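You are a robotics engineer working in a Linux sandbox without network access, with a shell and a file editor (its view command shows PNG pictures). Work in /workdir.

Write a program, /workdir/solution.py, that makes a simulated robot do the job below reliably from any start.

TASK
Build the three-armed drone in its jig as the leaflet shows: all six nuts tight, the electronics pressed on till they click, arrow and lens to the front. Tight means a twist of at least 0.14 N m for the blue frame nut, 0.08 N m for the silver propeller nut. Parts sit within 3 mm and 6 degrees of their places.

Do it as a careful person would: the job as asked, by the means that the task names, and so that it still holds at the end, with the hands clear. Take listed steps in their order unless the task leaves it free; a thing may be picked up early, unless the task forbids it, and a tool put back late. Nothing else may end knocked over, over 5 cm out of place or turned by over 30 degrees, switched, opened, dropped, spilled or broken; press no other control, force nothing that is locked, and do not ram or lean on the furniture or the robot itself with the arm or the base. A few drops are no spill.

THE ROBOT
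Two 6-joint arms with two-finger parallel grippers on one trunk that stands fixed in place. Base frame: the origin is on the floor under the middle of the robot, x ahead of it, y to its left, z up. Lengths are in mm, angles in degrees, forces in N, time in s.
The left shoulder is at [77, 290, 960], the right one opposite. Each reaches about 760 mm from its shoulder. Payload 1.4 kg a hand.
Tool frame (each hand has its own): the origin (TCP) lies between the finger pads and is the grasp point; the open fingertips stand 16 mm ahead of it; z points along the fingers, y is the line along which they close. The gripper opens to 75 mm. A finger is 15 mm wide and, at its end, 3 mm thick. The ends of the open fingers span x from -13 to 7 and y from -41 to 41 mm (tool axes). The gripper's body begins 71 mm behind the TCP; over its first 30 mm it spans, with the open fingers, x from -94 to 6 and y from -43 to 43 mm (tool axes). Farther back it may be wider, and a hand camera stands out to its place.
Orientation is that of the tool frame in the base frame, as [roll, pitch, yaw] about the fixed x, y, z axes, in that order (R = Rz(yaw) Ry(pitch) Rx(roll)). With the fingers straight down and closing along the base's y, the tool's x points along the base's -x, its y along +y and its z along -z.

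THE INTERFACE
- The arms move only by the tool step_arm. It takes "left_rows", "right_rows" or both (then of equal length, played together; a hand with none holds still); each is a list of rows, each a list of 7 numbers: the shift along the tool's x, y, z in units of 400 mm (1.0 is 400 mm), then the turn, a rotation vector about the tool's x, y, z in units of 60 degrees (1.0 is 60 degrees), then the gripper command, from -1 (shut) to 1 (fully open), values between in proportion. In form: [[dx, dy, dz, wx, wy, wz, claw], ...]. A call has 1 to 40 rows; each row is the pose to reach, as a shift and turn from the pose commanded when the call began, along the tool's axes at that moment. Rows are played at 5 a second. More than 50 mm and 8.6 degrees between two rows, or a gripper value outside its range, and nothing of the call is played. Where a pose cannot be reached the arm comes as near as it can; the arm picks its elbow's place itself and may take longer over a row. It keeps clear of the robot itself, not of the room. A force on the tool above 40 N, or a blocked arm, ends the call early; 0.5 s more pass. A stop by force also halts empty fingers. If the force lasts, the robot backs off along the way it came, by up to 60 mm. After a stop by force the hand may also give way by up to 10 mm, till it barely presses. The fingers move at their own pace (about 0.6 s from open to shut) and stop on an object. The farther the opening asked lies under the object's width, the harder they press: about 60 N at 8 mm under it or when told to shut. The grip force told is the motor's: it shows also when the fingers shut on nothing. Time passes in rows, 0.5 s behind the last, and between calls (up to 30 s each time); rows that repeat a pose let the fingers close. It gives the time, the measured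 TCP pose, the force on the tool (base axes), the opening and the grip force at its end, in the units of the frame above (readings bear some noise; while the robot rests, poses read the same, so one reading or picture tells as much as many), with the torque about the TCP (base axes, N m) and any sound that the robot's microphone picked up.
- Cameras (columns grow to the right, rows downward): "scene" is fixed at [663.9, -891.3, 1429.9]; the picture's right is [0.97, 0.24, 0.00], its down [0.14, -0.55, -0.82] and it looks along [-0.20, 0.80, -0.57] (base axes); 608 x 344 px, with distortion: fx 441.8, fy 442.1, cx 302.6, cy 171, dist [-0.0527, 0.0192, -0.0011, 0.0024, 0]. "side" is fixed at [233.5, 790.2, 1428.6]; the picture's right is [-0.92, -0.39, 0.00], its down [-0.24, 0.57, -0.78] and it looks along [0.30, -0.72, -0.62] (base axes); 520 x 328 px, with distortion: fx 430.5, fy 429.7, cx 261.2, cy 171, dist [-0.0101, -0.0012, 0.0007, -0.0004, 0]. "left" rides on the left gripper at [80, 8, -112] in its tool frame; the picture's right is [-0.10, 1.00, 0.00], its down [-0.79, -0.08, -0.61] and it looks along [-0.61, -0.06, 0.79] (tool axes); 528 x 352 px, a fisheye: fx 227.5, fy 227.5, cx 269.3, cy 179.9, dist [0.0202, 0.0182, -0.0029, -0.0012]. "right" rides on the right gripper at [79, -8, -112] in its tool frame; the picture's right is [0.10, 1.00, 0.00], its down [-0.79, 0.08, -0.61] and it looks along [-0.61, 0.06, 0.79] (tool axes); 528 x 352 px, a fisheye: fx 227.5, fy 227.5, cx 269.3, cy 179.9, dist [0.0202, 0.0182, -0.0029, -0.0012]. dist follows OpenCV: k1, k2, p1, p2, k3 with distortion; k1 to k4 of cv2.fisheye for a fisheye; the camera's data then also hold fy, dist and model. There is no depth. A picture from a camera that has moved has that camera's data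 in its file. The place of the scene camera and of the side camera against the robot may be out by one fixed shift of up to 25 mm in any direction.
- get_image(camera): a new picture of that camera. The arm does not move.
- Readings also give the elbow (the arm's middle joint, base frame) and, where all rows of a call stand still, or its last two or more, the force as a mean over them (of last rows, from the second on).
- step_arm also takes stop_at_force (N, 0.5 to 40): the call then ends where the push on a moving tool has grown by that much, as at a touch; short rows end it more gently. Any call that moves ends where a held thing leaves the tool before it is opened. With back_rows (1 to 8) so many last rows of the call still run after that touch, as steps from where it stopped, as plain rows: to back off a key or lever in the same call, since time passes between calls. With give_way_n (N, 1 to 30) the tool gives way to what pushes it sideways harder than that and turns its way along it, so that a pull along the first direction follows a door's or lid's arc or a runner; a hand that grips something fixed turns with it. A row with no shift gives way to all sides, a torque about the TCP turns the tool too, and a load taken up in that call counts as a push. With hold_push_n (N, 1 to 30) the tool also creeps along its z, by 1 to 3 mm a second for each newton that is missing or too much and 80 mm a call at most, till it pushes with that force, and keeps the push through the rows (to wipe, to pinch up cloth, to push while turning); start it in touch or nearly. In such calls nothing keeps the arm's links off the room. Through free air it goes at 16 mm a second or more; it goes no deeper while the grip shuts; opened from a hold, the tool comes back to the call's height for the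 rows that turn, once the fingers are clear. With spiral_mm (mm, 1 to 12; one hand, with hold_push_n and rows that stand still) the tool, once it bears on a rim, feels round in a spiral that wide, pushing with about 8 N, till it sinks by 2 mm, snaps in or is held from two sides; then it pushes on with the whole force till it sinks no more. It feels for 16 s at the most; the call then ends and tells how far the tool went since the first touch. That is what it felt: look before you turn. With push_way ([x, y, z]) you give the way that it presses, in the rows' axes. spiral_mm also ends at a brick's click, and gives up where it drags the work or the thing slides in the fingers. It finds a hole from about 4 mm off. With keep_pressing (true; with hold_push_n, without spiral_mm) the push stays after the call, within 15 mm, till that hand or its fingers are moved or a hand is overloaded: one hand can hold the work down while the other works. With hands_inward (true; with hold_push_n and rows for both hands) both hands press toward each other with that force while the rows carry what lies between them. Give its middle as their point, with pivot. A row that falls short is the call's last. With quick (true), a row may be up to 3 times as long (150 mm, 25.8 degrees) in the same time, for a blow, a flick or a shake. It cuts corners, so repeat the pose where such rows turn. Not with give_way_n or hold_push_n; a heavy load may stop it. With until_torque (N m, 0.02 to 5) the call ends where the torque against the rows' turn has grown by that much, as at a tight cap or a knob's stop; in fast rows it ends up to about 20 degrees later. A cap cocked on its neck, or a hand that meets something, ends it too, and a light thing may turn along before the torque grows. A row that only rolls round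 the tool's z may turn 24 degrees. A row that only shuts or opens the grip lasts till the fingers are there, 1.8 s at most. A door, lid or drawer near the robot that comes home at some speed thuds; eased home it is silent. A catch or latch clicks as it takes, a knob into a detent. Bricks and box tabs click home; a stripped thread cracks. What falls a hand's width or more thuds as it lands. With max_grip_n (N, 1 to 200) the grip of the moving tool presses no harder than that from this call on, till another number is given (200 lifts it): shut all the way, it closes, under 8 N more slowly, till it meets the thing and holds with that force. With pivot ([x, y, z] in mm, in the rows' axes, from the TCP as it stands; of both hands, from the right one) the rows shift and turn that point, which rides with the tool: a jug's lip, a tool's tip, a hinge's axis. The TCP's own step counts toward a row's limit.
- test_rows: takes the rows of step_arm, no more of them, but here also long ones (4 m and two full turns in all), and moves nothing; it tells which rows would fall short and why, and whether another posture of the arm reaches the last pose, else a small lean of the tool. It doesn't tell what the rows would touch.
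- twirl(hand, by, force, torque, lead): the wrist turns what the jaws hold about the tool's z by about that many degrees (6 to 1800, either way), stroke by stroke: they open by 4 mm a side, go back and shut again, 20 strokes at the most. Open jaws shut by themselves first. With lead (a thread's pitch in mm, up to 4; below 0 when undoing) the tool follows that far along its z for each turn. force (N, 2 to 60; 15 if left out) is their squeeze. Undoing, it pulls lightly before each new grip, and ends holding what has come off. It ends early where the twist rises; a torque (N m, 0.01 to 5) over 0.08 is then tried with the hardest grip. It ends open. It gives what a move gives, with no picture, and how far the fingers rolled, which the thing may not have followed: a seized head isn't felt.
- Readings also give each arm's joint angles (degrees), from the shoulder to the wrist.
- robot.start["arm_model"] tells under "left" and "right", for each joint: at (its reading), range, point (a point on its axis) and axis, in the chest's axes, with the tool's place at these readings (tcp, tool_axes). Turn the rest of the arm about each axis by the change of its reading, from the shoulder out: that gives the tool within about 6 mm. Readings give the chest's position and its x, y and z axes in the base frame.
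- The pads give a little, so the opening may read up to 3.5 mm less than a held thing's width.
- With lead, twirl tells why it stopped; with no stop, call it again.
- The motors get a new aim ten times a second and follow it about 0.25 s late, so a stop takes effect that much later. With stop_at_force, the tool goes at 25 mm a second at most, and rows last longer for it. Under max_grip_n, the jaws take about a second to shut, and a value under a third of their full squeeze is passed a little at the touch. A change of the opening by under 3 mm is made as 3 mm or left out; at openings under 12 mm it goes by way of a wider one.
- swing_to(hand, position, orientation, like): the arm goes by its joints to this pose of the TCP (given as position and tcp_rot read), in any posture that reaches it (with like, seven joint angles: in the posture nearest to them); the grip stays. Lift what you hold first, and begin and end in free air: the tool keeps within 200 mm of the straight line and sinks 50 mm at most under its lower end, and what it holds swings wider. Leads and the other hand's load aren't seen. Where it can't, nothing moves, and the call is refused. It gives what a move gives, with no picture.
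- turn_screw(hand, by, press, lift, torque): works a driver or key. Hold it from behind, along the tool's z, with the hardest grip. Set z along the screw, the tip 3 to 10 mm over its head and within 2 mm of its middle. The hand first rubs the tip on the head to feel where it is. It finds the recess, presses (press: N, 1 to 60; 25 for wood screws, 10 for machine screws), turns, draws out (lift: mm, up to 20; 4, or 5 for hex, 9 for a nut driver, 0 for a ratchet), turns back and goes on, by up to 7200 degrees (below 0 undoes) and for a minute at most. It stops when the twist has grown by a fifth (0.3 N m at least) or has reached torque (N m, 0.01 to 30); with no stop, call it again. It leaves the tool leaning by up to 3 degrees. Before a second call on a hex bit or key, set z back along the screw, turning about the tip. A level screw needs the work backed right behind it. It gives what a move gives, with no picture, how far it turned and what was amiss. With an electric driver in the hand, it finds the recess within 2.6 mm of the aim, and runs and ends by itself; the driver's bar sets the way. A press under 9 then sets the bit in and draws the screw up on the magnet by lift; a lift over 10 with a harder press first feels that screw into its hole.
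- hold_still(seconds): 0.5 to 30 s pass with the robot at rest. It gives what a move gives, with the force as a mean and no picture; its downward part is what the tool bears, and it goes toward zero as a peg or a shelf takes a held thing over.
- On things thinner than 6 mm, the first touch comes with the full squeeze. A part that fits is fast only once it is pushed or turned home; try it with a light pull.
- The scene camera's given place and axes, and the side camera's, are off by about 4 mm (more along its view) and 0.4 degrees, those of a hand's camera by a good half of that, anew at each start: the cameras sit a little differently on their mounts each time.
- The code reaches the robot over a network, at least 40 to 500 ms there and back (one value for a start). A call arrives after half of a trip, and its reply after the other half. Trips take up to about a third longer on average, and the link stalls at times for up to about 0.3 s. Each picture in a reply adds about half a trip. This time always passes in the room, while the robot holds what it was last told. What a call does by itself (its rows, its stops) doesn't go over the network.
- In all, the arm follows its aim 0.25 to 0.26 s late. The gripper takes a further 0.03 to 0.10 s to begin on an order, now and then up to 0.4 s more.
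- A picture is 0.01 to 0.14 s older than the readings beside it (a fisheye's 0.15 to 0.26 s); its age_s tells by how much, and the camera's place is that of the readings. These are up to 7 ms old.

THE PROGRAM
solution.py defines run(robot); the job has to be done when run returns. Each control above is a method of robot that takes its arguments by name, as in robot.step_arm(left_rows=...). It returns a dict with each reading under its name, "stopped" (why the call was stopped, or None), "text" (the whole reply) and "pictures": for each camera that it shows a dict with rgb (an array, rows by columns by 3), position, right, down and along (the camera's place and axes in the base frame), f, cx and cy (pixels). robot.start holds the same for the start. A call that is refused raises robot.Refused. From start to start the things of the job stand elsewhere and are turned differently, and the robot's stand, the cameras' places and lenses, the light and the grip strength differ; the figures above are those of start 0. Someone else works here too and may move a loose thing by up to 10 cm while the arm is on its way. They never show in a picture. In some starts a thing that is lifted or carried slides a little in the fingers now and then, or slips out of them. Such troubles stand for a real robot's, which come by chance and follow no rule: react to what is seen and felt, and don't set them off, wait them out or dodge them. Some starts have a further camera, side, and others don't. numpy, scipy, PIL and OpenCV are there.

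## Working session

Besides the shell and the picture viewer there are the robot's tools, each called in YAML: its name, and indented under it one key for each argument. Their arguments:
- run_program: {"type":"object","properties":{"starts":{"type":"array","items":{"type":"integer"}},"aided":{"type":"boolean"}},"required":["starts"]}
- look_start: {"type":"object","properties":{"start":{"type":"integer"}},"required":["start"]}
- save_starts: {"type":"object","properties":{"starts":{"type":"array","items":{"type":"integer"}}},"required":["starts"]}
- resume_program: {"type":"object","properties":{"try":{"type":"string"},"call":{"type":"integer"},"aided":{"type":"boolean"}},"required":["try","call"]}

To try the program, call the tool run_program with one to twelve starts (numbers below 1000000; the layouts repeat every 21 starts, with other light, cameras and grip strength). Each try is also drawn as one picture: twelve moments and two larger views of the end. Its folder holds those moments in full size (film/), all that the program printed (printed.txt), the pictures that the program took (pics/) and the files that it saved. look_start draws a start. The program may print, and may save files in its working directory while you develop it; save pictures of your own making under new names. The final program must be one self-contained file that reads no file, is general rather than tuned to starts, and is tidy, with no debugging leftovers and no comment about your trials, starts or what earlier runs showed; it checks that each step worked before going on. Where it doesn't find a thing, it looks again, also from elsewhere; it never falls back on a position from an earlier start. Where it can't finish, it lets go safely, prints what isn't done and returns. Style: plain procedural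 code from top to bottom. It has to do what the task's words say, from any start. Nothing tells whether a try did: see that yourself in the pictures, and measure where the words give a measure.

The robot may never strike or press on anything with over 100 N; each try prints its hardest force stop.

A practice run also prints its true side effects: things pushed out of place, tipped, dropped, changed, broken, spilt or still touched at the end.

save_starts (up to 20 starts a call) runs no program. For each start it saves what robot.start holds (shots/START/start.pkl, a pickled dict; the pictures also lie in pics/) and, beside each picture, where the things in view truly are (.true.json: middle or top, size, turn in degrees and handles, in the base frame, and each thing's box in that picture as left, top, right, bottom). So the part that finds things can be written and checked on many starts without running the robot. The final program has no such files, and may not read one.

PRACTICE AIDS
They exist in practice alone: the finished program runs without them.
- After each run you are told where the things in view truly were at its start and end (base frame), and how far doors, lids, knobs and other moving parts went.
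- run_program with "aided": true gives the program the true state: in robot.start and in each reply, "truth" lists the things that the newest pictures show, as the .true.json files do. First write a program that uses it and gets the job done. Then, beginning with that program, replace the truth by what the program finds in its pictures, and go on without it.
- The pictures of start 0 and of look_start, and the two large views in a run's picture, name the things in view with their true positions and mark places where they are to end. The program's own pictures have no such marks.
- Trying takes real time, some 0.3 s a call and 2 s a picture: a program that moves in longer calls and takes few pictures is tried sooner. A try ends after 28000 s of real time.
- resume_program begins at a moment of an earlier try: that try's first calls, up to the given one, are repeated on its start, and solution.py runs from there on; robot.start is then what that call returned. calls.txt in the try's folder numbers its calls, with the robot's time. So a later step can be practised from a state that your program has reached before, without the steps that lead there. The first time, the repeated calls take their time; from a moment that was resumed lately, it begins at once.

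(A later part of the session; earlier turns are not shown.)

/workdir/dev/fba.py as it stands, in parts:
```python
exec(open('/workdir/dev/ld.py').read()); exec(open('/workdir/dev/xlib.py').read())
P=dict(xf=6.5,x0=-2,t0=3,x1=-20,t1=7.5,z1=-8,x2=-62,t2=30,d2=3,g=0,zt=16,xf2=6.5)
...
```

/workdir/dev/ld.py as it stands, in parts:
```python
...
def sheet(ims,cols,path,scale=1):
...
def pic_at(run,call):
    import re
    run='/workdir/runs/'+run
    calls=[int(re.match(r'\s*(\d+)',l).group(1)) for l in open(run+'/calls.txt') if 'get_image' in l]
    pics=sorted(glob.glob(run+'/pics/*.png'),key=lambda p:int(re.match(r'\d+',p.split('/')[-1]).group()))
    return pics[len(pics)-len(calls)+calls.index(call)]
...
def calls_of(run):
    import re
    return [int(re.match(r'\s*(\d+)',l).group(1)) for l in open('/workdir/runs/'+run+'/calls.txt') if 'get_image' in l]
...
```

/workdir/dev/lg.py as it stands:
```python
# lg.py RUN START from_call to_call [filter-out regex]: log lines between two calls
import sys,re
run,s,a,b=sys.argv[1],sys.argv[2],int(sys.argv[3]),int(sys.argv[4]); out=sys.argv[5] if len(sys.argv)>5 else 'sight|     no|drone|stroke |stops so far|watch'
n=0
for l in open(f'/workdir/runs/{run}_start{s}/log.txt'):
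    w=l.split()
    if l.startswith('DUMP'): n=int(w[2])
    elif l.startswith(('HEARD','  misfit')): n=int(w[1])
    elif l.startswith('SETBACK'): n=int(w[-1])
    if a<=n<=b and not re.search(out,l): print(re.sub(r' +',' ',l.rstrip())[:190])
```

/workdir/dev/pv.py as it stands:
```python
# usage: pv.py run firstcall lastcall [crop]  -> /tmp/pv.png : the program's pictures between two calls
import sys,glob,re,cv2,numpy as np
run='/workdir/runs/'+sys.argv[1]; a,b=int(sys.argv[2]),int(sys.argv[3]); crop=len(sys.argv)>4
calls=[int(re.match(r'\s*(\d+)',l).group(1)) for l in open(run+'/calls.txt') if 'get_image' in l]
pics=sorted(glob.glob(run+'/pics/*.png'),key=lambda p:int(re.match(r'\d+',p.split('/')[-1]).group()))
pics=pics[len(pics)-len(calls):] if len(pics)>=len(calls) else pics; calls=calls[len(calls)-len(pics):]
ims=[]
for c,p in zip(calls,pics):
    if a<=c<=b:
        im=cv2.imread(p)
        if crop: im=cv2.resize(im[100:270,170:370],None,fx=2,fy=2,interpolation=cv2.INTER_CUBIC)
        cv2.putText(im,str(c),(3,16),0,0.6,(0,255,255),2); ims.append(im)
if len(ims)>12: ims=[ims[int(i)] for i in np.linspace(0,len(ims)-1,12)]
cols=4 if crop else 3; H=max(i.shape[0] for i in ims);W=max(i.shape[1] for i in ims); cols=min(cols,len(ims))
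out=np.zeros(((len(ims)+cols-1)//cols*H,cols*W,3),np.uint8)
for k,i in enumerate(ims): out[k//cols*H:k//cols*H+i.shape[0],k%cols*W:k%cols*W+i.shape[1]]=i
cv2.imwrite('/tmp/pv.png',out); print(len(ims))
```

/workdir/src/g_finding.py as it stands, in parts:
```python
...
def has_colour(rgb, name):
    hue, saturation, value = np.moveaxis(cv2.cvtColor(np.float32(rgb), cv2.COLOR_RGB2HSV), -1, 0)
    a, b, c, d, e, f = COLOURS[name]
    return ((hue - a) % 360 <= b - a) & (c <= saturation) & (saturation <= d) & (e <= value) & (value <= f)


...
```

```bash
cd /workdir && grep -l "'tilt': 180" runs/043_start*/log.txt runs/039_start*/log.txt; for s in 5 9 6; do echo == $s; grep -A8 "^COMB" runs/043_start$s/log.txt | grep -v "sight\|     no" | cut -c1-150; done; grep "TRUTH silver" runs/043_start18/log.txt | cut -c1-150; grep -n "'tilt': 180" -B3 runs/043_start*/log.txt | cut -c1-200
```

```text
runs/043_start6/log.txt
runs/039_start9/log.txt
== 5
COMB propeller right [ 27.87 -15.92   1.08] 48.0
  comb down [-0.5  -1.36 -1.67 -0.2  -0.1  -0.11] [-1.83  0.25  0.06  1.27  1.37 -0.46]
  combed [-0.12  3.8  -1.61  0.46 -0.54  0.07] [0.4 0.5 0.6]
  found propeller 0.77 0.96 [696.34 -21.91 743.05] 22.5 5.55
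HARD propeller nut -inf 0.6 [662.44  47.95]
PLAN propeller nut left -1.4 False (0, 315, 50, 5.5) [415.62  99.69]
== 9
COMB propeller left [ 27.71 -16.    -0.24] 42.0
  comb down [ 1.09  1.26 -0.92  0.01 -0.14 -0.38] [-0.95 -3.18 -0.5   0.46  0.06 -0.05]
  combed [ 3.    2.49 -1.77  0.   -0.48  0.12] [0.7 0.2 0.6]
  found propeller 0.9 0.97 [692.09  23.   742.91] 153.15 0.38
DUMP seat0 60 t 135.4
PLAN arm right 1.16 True (1, 0, 37, 7.5) [475.04  19.03]
== 6
COMB propeller right [-27.71 -16.01  -0.04] 48.0
  comb down [ 0.04  1.43 -1.34 -0.07 -0.16  0.16] [ 2.16 -0.87 -2.21 -0.14  1.22 -0.63]
  combed [ 5.3  -1.55  1.65  0.25 -1.35 -0.16] [1.8 0.  0.3]
  found propeller 0.72 0.91 [ 677.69 -123.2   742.26] 105.8 0.82
HARD propeller -28.92 -28.92 [ 677.69 -123.2 ]
COMB propeller right [-27.71 -16.     0.08] 39.0
  comb down [ 0.16 -0.16 -1.43  0.31  0.   -0.09] [ 0.4  -0.79 -0.7  -0.4   0.21 -0.02]
  combed [ 4.46 -3.12 -0.74 -0.04 -0.84 -0.12] [ 4.   0.1 -0.3]
  found propeller 0.81 0.95 [ 657.32 -116.85  742.19] 49.89 0.12
DUMP seat0 89 t 214.1
PLAN arm right 4.4 False (1, 180, 0, 7.5) [ 359.81 -146.17]
   TRUTH silver propeller nut [192.49  -7.19   8.  ] [16.0, 16.0, 19.0] -70.29 {'tilt': 0, 'foot_top_z': [742.0, 761.0]}
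   TRUTH silver propeller nut [116.39  46.94   8.  ] [16.0, 16.0, 19.0] -85.29 {'tilt': 0, 'foot_top_z': [742.0, 761.0]}
   TRUTH silver propeller nut [122.23 -57.04   8.  ] [16.0, 16.0, 19.0] -93.29 {'tilt': 0, 'foot_top_z': [742.0, 761.0]}
   TRUTH silver propeller nut [106.26 141.04   8.  ] [16.0, 16.0, 19.0] -167.29 {'tilt': 0, 'foot_top_z': [742.0, 761.0]}
   TRUTH silver propeller nut [  2.22 122.47  83.  ] [16.0, 16.0, 19.0] -166.29 {'tilt': 0, 'foot_top_z': [817.0, 836.0]}
   TRUTH silver propeller nut [ -1.3  124.61  80.  ] [16.0, 16.0, 19.0] -166.29 {'tilt': 0, 'foot_top_z': [813.0, 832.0]}
runs/043_start6/log.txt-278-PLAN propeller right -3.59 True (0, 0, 48, 4) [476.15 150.01]
runs/043_start6/log.txt-279-    sight [0.63] [913.] [-0.35  1.49 -0.21  0.18 -0.3  -0.15]
runs/043_start6/log.txt-280-take propeller right (0, 0, 48, 4) 0.91 [-0.01  0.03  0.11  0.27  0.26 -0.36] [ 657.32 -116.82  742.3 ]
runs/043_start6/log.txt:281:   TRUTH orange propeller [ 183.07 -137.54    3.  ] [101.0, 14.0, 8.0] -129.8 {'tilt': 180, 'foot_top_z': [742.0, 750.0]}
--
runs/043_start6/log.txt-314-    sight [0.66 0.75] [999. 780.] [ 0.33 -0.24 -0.72 -0.02 -0.04  0.02] [-0.19 -0.23  0.14  0.   -0.03  0.04]
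runs/043_start6/log.txt-315-    drone [-0.16 -0.2  -0.01 -0.03 -0.02 -0.46]
runs/043_start6/log.txt-316-CHECK propeller 0.76 [-0.74 -0.7   0.23 -1.66 -1.05 -0.  ]
runs/043_start6/log.txt:317:   TRUTH orange propeller [  1.15 126.83  61.  ] [101.0, 14.0, 8.0] -134.8 {'tilt': 180, 'foot_top_z': [800.0, 808.0]}
```

```bash
cd /workdir && cat > /tmp/d7.py <<'EOF'
exec(open('/workdir/dev/ld.py').read())
run='043_start6'; ims=[]; C=calls_of(run)
for lo,hi in ((224,236),(255,265),(250,255),(276,280)):
    for c in [c for c in C if lo<c<=hi][:3]:
        im=cv2.imread(pic_at(run,c))[:,:,::-1]
        m=(has_colour(im,'orange')); n,lab,st,cen=cv2.connectedComponentsWithStats(cv2.dilate(np.uint8(m),np.ones((9,9))))
        if n<2: continue
        k=1+st[1:,4].argmax(); x,y=cen[k]
        crop=cv2.getRectSubPix(np.ascontiguousarray(im),(130,130),(x,y)); crop=cv2.resize(crop,None,fx=3,fy=3,interpolation=cv2.INTER_CUBIC); cv2.putText(crop,str(c),(300,20),0,0.6,(0,255,255),2); ims.append(crop)
sheet(ims,4,'/tmp/pv.png')
EOF
python /tmp/d7.py
```

```text
(no output)
```

View /tmp/pv.png

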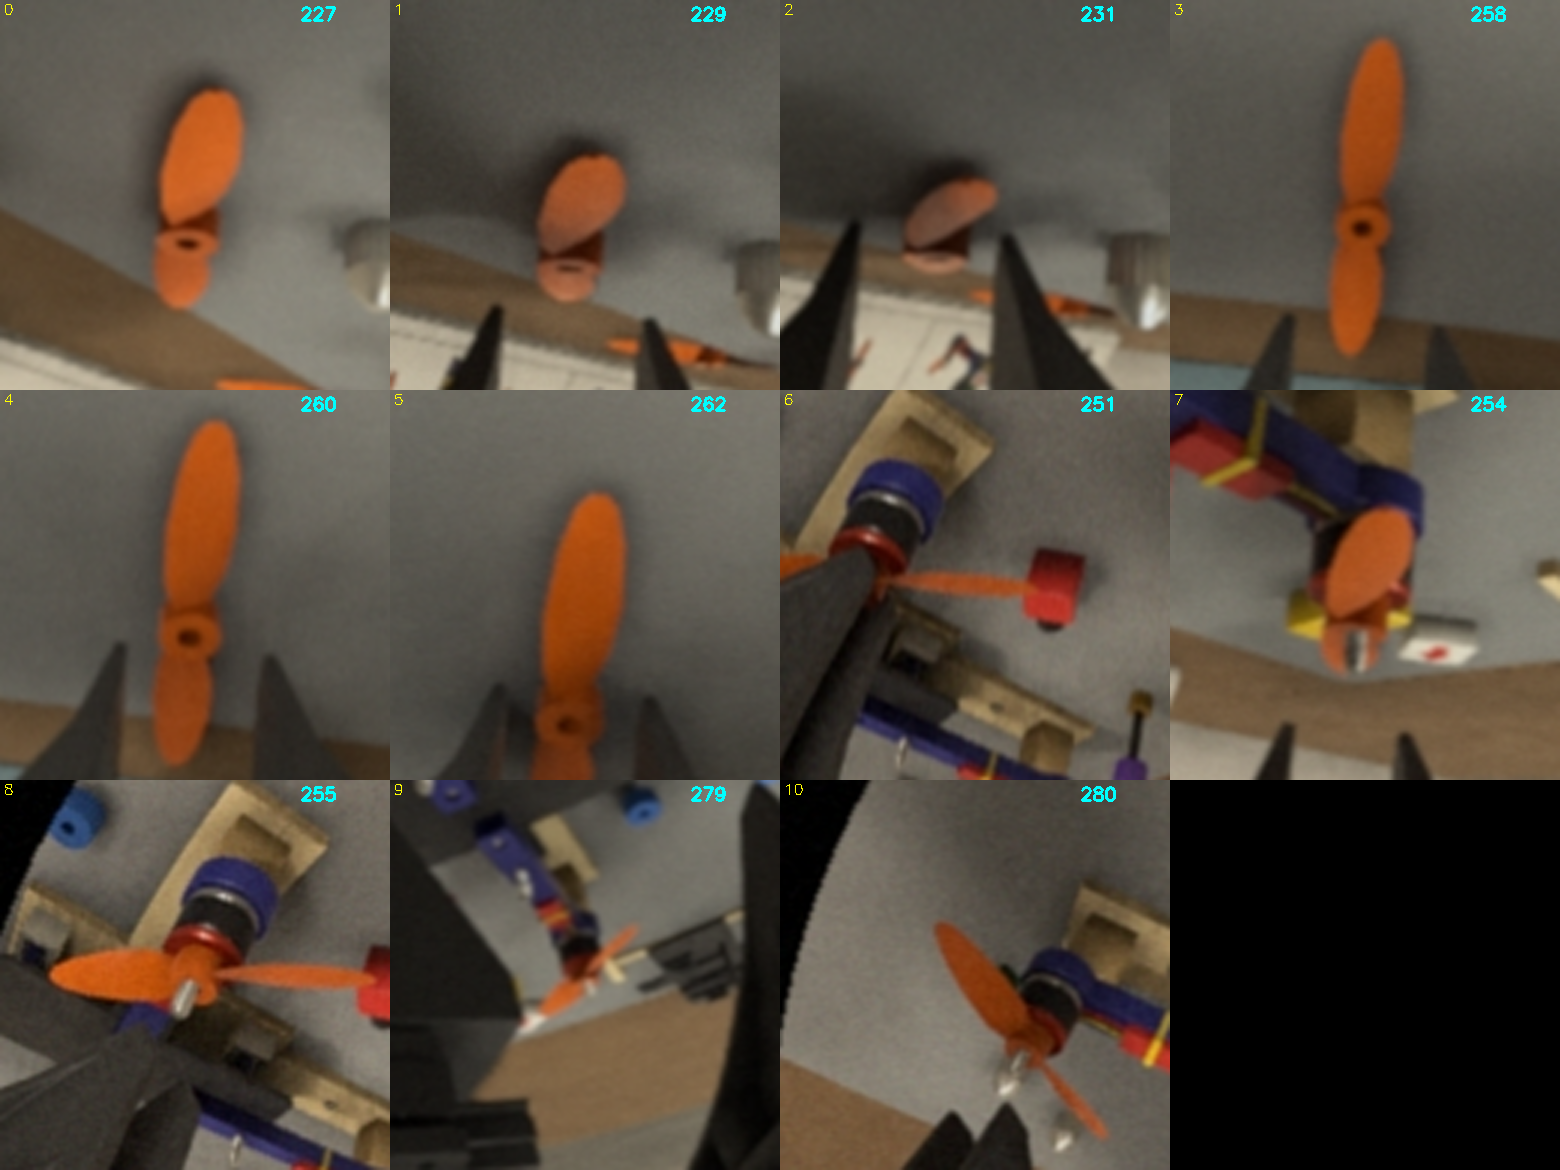

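```bash
cd /workdir && python - <<'EOF'
import glob,re
for f in sorted(glob.glob('runs/03[4-9]_start*/log.txt')+glob.glob('runs/04*_start*/log.txt')):
    L=[l for l in open(f) if 'sight' not in l and '     no' not in l]
    for i,l in enumerate(L):
        m=re.match(r'take propeller (\w+) (\(.*?\))',l)
        c=l.startswith('COMB prop')
        if (m and not m[2].startswith('(0')) or c:
            w=nxt=tilt=None
            for k in L[i+1:i+16]:
                if k.startswith('  width') and w is None and not c: w=k.split()[1]
                if k.startswith(('  found propeller 0','SETBACK')) and nxt is None: nxt=re.sub(r' +',' ',k.strip())[:70]
                if k.startswith(('PLAN','COMB')): break
            t0=[k for k in L[i:i+3] if 'TRUTH orange' in k]
            print(f.split('/')[1],m[2] if m else re.sub(r' +',' ',l.strip())[15:],re.sub(r' +',' ',l[l.rfind('['):].strip()) if m else '',w,nxt)
EOF
```

```text
037_start17 right [-41.35 -15.05 0.61] 54.0  None found propeller 0.74 0.95 [751.11 -10.07 741.41] 39.96 3.45
037_start18 left [ 41.33 -15.03 2.98] 54.0  None found propeller 0.85 0.94 [798.96 246.7 741.88] 170.57 0.66
037_start18 (5, 0, 52, 2.5) [800.14 248.68 741.42] 0.0 SETBACK the fingers did not close on the propeller 116
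037_start18 (5, 15, 54, 2.5) [801.91 262.1 738.57] 0.0 SETBACK the fingers did not close on the propeller 129
037_start18 (1, 135, 48, 4) [706.89 95.23 740.97] 12.5 found propeller 0.74 0.96 [402.64 568.36 742.35] 46.02 0.32
037_start5 right [ 27.73 -15.99 2.41] 48.0  None found propeller 0.78 0.69 [698.4 -22.41 742.17] 23.43 0.81
037_start5 (2, 0, 50, 2.5) [698.76 -21.86 741.12] 0.0 SETBACK the fingers did not close on the propeller 85
037_start5 (4, 0, 48, 2.5) [704.11 -40.89 742.27] 0.0 SETBACK the fingers did not close on the propeller 96
037_start5 (4, 165, 50, 2.5) [705.89 -37.52 741.98] 0.0 SETBACK the fingers did not close on the propeller 107
037_start9 left [ 27.71 -16. 0.27] 45.0  None found propeller 0.85 0.98 [693.35 22.01 742.37] 155.08 0.51
037_start9 (5, 0, 43, 2.5) [691.94 22.68 742.73] 0.0 SETBACK the fingers did not close on the propeller 67
037_start9 (5, 0, 46, 2.5) [703.28 21.04 741.11] 0.0 SETBACK the fingers did not close on the propeller 78
037_start9 (4, 165, 46, 2.5) [716.59 37.99 740.42] 0.0 SETBACK the fingers did not close on the propeller 91
039_start14 (1, 225, 46, 4) [679.74 92.42 740.68] 12.4 found propeller 0.28 0.78 [400.75 141.32 742.22] 60.23 0.91
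039_start17 right [-41.38 -15.02 0.03] 54.0  None found propeller 0.74 0.96 [751.42 -11.27 741.55] 38.9 4.62
039_start17 right [-41.45 -15.04 -0.3 ] 54.0  None found propeller 0.78 0.98 [751.21 -10.88 741.96] 33.95 4.71
039_start18 left [ 41.29 -15.06 3.68] 54.0  None found propeller 0.89 0.97 [797.28 246.85 741.52] 168.48 0.76
039_start18 (5, 180, 52, 2.5) [798.92 246.88 741.23] 0.7 found propeller 0.33 0.85 [298.16 630.26 742.7 ] 89.84 1.2
039_start5 right [ 27.83 -15.94 0.53] 48.0  None found propeller 0.75 0.95 [696.5 -21.47 742.81] 19.18 5.51
039_start5 (4, 0, 50, 2.5) [694.72 -22.03 743.37] 0.0 found propeller 0.48 0.92 [699.61 -14.49 741.32] 26.76 4.97
039_start5 (4, 0, 50, 2.5) [697.89 -16.2 742.07] 0.0 found propeller 0.5 0.94 [700.1 -13.88 741.28] 23.7 4.89
039_start5 (4, 0, 50, 2.5) [697.15 -15.89 742.8 ] 0.0 found propeller 0.55 0.96 [705.42 -1.63 741.14] 40.4 3.37
039_start5 (4, 0, 50, 2.5) [704.49 -4.25 742.09] 0.0 found propeller 0.48 0.91 [706.78 -0.05 741.2 ] 37.86 3.17
039_start5 (4, 0, 50, 2.5) [706.56 -2.77 741.71] 0.0 found propeller 0.49 0.93 [707.38 0.49 741.39] 38.14 3.3
039_start5 (4, 0, 50, 2.5) [706.25 -2.25 742.22] 0.0 found propeller 0.54 0.96 [714.24 9.96 741.24] 43.27 2.53
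039_start5 (4, -15, 50, 2.5) [715.83 7.77 740.89] 0.0 found propeller 0.58 0.91 [711.08 20.66 742.11] 170.5 2.35
039_start6 right [-27.71 -16. -0.21] 48.0  None found propeller 0.75 0.83 [ 703.61 -120.27 741.38] 81.29 1.25
039_start6 (1, -45, 50, 4) [ 703.83 -122.52 741.2 ] 11.7 found propeller 0.78 0.99 [ 400.82 -112.48 743.13] 53.76 0.88
039_start6 (5, 195, 50, 2.5) [703.72 54.37 740.97] 0.0 found propeller 0.64 0.89 [707.78 54.53 741.54] 127.47 0.52
039_start6 (5, 195, 50, 2.5) [708.48 54.23 740.96] 0.0 found propeller 0.65 0.85 [711.12 54.77 741.67] 128.13 0.51
039_start6 (5, 195, 50, 2.5) [711.56 54.56 740.94] 0.0 found propeller 0.63 0.81 [730.88 50.34 741.96] 130.62 1.4
039_start6 (5, 195, 50, 2.5) [731.08 50.28 740.72] 0.0 found propeller 0.56 0.88 [724.23 39.9 741.85] 114.23 1.61
039_start6 left [ 27.71 -16.01 0.38] 54.0  None found propeller 0.9 0.97 [722.82 37.92 741.98] 151.52 1.56
039_start6 (5, 180, 50, 2.5) [721.76 39.17 742.04] 0.0 found propeller 0.68 0.87 [723.6 32.37 741.74] 135.99 1.27
039_start6 (5, 195, 50, 2.5) [724.01 32.07 741.07] 0.9 found propeller 0.64 0.87 [726.7 33.18 741.89] 139.53 1.74
039_start6 (5, 180, 52, 2.5) [726.26 33.71 741.19] 0.0 found propeller 0.7 0.96 [435.04 186.38 742.27] 39.01 0.62
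039_start9 left [ 27.71 -16. -0.25] 45.0  None found propeller 0.92 0.96 [692.39 21.83 743.1 ] 151.84 0.35
043_start10 (1, -45, 40, 4) [ 650.17 -233.15 741.55] 0.8 SETBACK the fingers did not close on the propeller 244
043_start10 (1, -30, 50, 4) [ 725.75 -353.08 739.31] 12.5 found propeller 0.82 0.98 [ 415.1 -261.25 742.89] 132.85 1.14
043_start14 (1, 225, 46, 4) [679.94 91.05 741.76] 11.9 found propeller 0.82 0.99 [ 390.9 -162.65 743.14] 156.42 2.07
043_start17 (2, 15, 50, 2.5) [ 732.26 -125.78 741.83] 0.0 found propeller 0.86 0.99 [446.2 -63. 742.66] 79.02 0.51
043_start18 left [ 41.33 -15.02 3.55] 48.0  None found propeller 0.88 0.96 [797.11 247.67 742.16] 168.08 1.08
043_start18 (7, 180, 52, 2.5) [799.37 250.7 740.8 ] 0.3 found propeller 0.31 0.98 [401.84 559.76 743.42] 160.41 0.91
043_start18 (1, 135, 48, 4) [709.29 95.38 742.45] 1.7 SETBACK the fingers did not close on the propeller 325
043_start5 right [ 27.87 -15.92 1.08] 48.0  None found propeller 0.77 0.96 [696.34 -21.91 743.05] 22.5 5.55
043_start5 (2, 0, 50, 2.5) [695.05 -22.17 743.12] 0.4 found propeller 0.69 0.97 [343.48 186.37 743.52] 85.48 0.93
043_start6 right [-27.71 -16.01 -0.04] 48.0  None found propeller 0.72 0.91 [ 677.69 -123.2 742.26] 105.8 0.82
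043_start6 right [-27.71 -16. 0.08] 39.0  None found propeller 0.81 0.95 [ 657.32 -116.85 742.19] 49.89 0.12
043_start6 (3, 195, 50, 2.5) [703.58 53.34 740.61] 0.0 found propeller 0.8 0.96 [705.67 57.09 741.42] 129.17 0.48
043_start6 (5, 195, 50, 2.5) [706.41 57.77 741.66] 0.0 found propeller 0.8 0.94 [710.15 59.14 741.28] 132.94 0.71
043_start6 (3, 180, 50, 2.5) [712.23 59.01 741.56] 0.0 found propeller 0.67 0.96 [335.59 37.9 744.04] 68.58 1.87
043_start8 (1, -45, 43, 4) [ 672.68 -187.24 741.33] None SETBACK the propeller is not where it was 408
043_start8 (1, 210, 50, 4) [699.59 44.93 737.49] 12.2 None
043_start9 left [ 27.71 -16. -0.24] 42.0  None found propeller 0.9 0.97 [692.09 23. 742.91] 153.15 0.38
```

```bash
cd /workdir && python dev/lg.py 043 18 185 215 'sight|     no|drone|stroke |stops so far|depth|  held|misfit|watch' | cut -c1-170 | head -24; python dev/pv.py 043_start18 176 208
```

```text
DUMP seat1 185 t 479.1
PLAN arm left 1.43 True (0, 0, 20, 5.5) [455.61 288.46]
take arm left (0, 0, 20, 5.5) 0.74 [-0.36 1.09 1.83 -0.19 -0.01 -0.03] [535.71 125.96 743.35]
 TRUTH motor arm [ -59.74 -245.63 21. ] [128.0, 27.0, 44.0] -91.29 {'tilt': 0, 'foot_top_z': [742.0, 786.0]}
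 miss [ 0.69 1.82 -1.04] 0.72 None 0.7
 miss [0.65 0.74 0.3 ] 0.69 0.07 0.5
 width 12.9 [-0.03 0.98 -0.31 0.17 -0.15 -0.22]
DUMP held1 195 t 505.2
HEARD 196 507.5 ['stopped in row 4 (left hand): the held thing left the tool; the commanded pose is now the measured one']
SETBACK the arm slipped out of the fingers 198
 found arm 0.3 0.95 [529.47 153.53 742.13] -50.54 1.19
PLAN arm left 3.39 True (0, 0, 10, 5.5) [455.82 288.3 ]
take arm left (0, 0, 10, 5.5) 0.75 [-0.82 -1.4 1.45 0.1 0.01 0.04] [528.65 152.14 743.57]
 TRUTH motor arm [ -49.02 -222.34 21. ] [128.0, 27.0, 44.0] -96.29 {'tilt': 0, 'foot_top_z': [742.0, 786.0]}
 miss [-1.16 -1.69 -1.85] 0.76 None 1.01
 miss [-1.23 0.49 1.04] 0.67 -0.11 0.89
 width 12.9 [ 0.94 -0.61 -1.26 0.44 0.79 -0.01]
DUMP held1 211 t 534.6
12
```

View /tmp/pv.png

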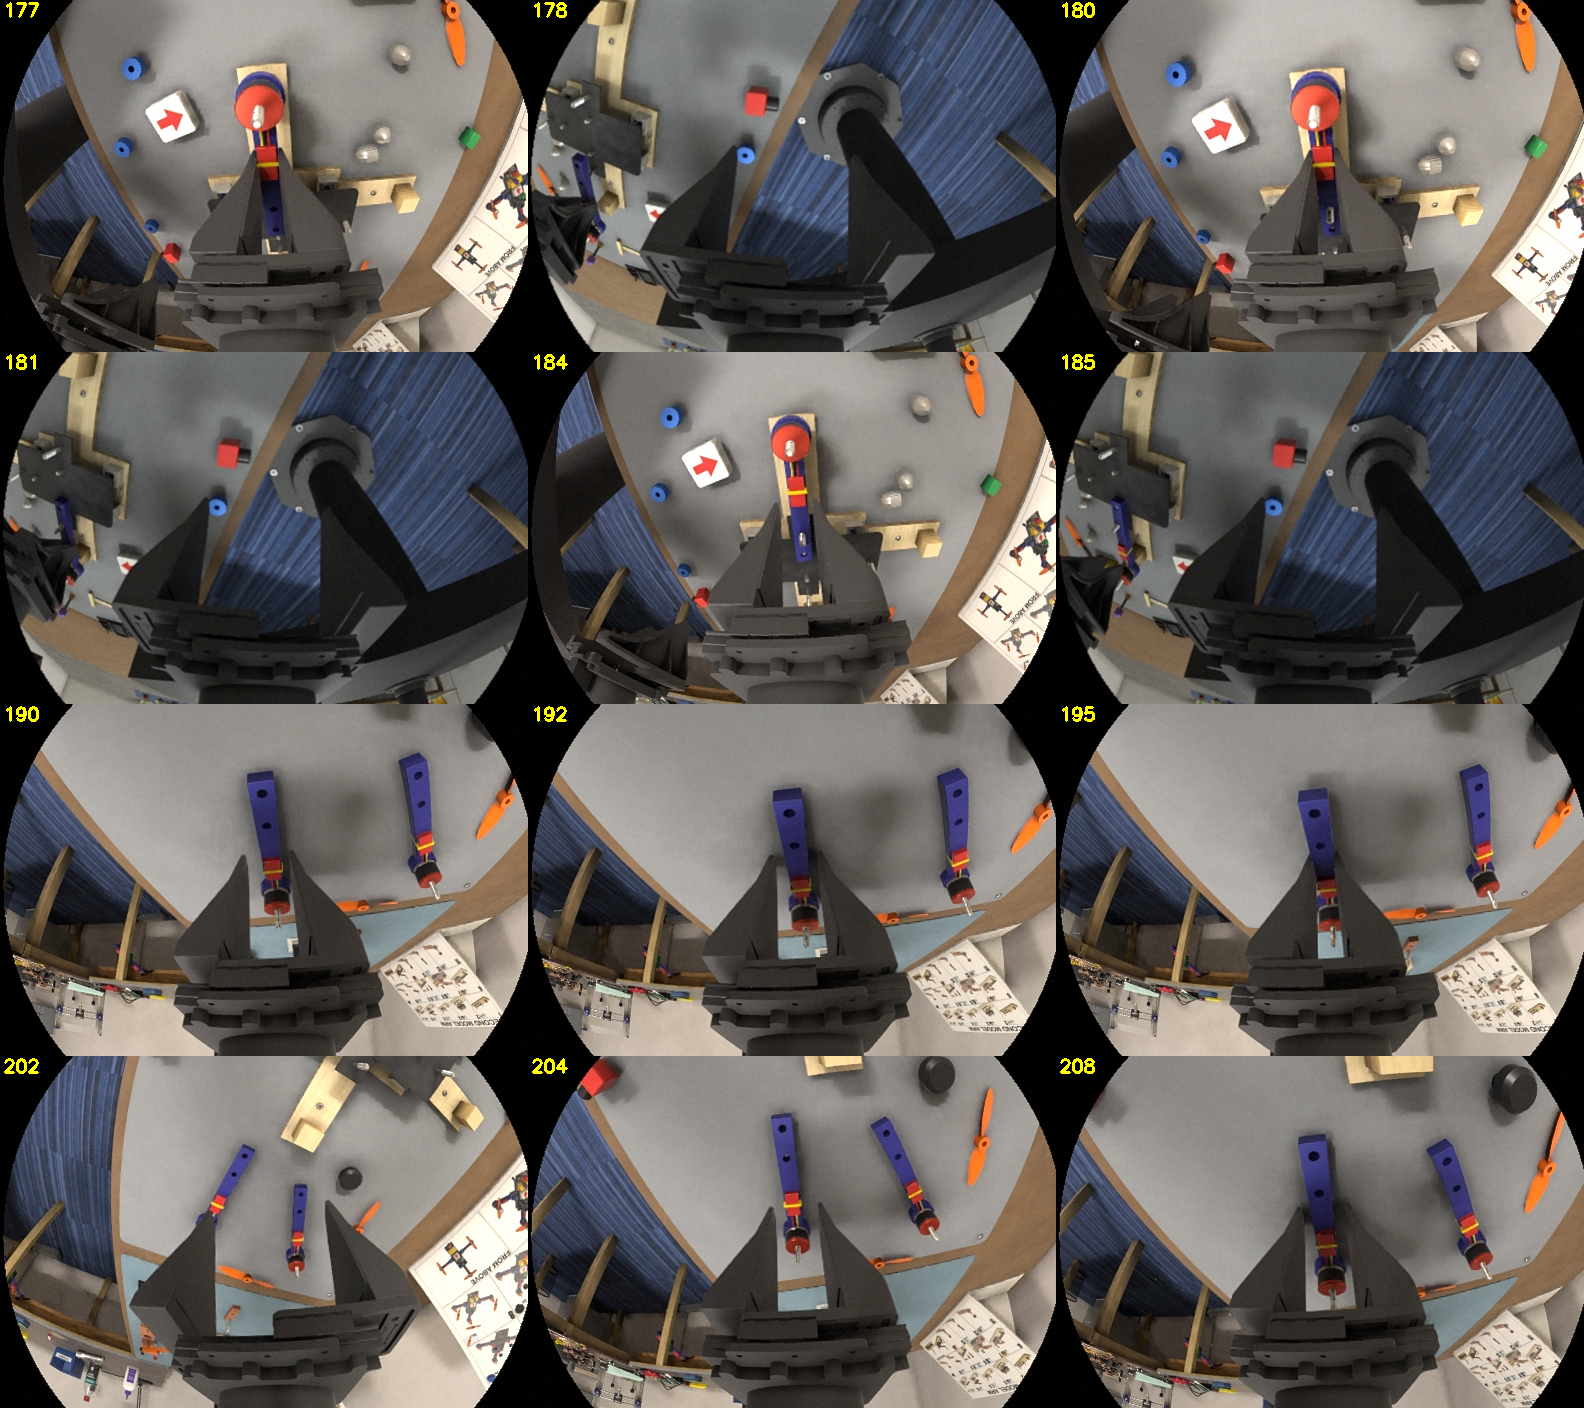

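```bash
cd /workdir && python dev/pv.py 043_start18 88 134
```

```text
12
```

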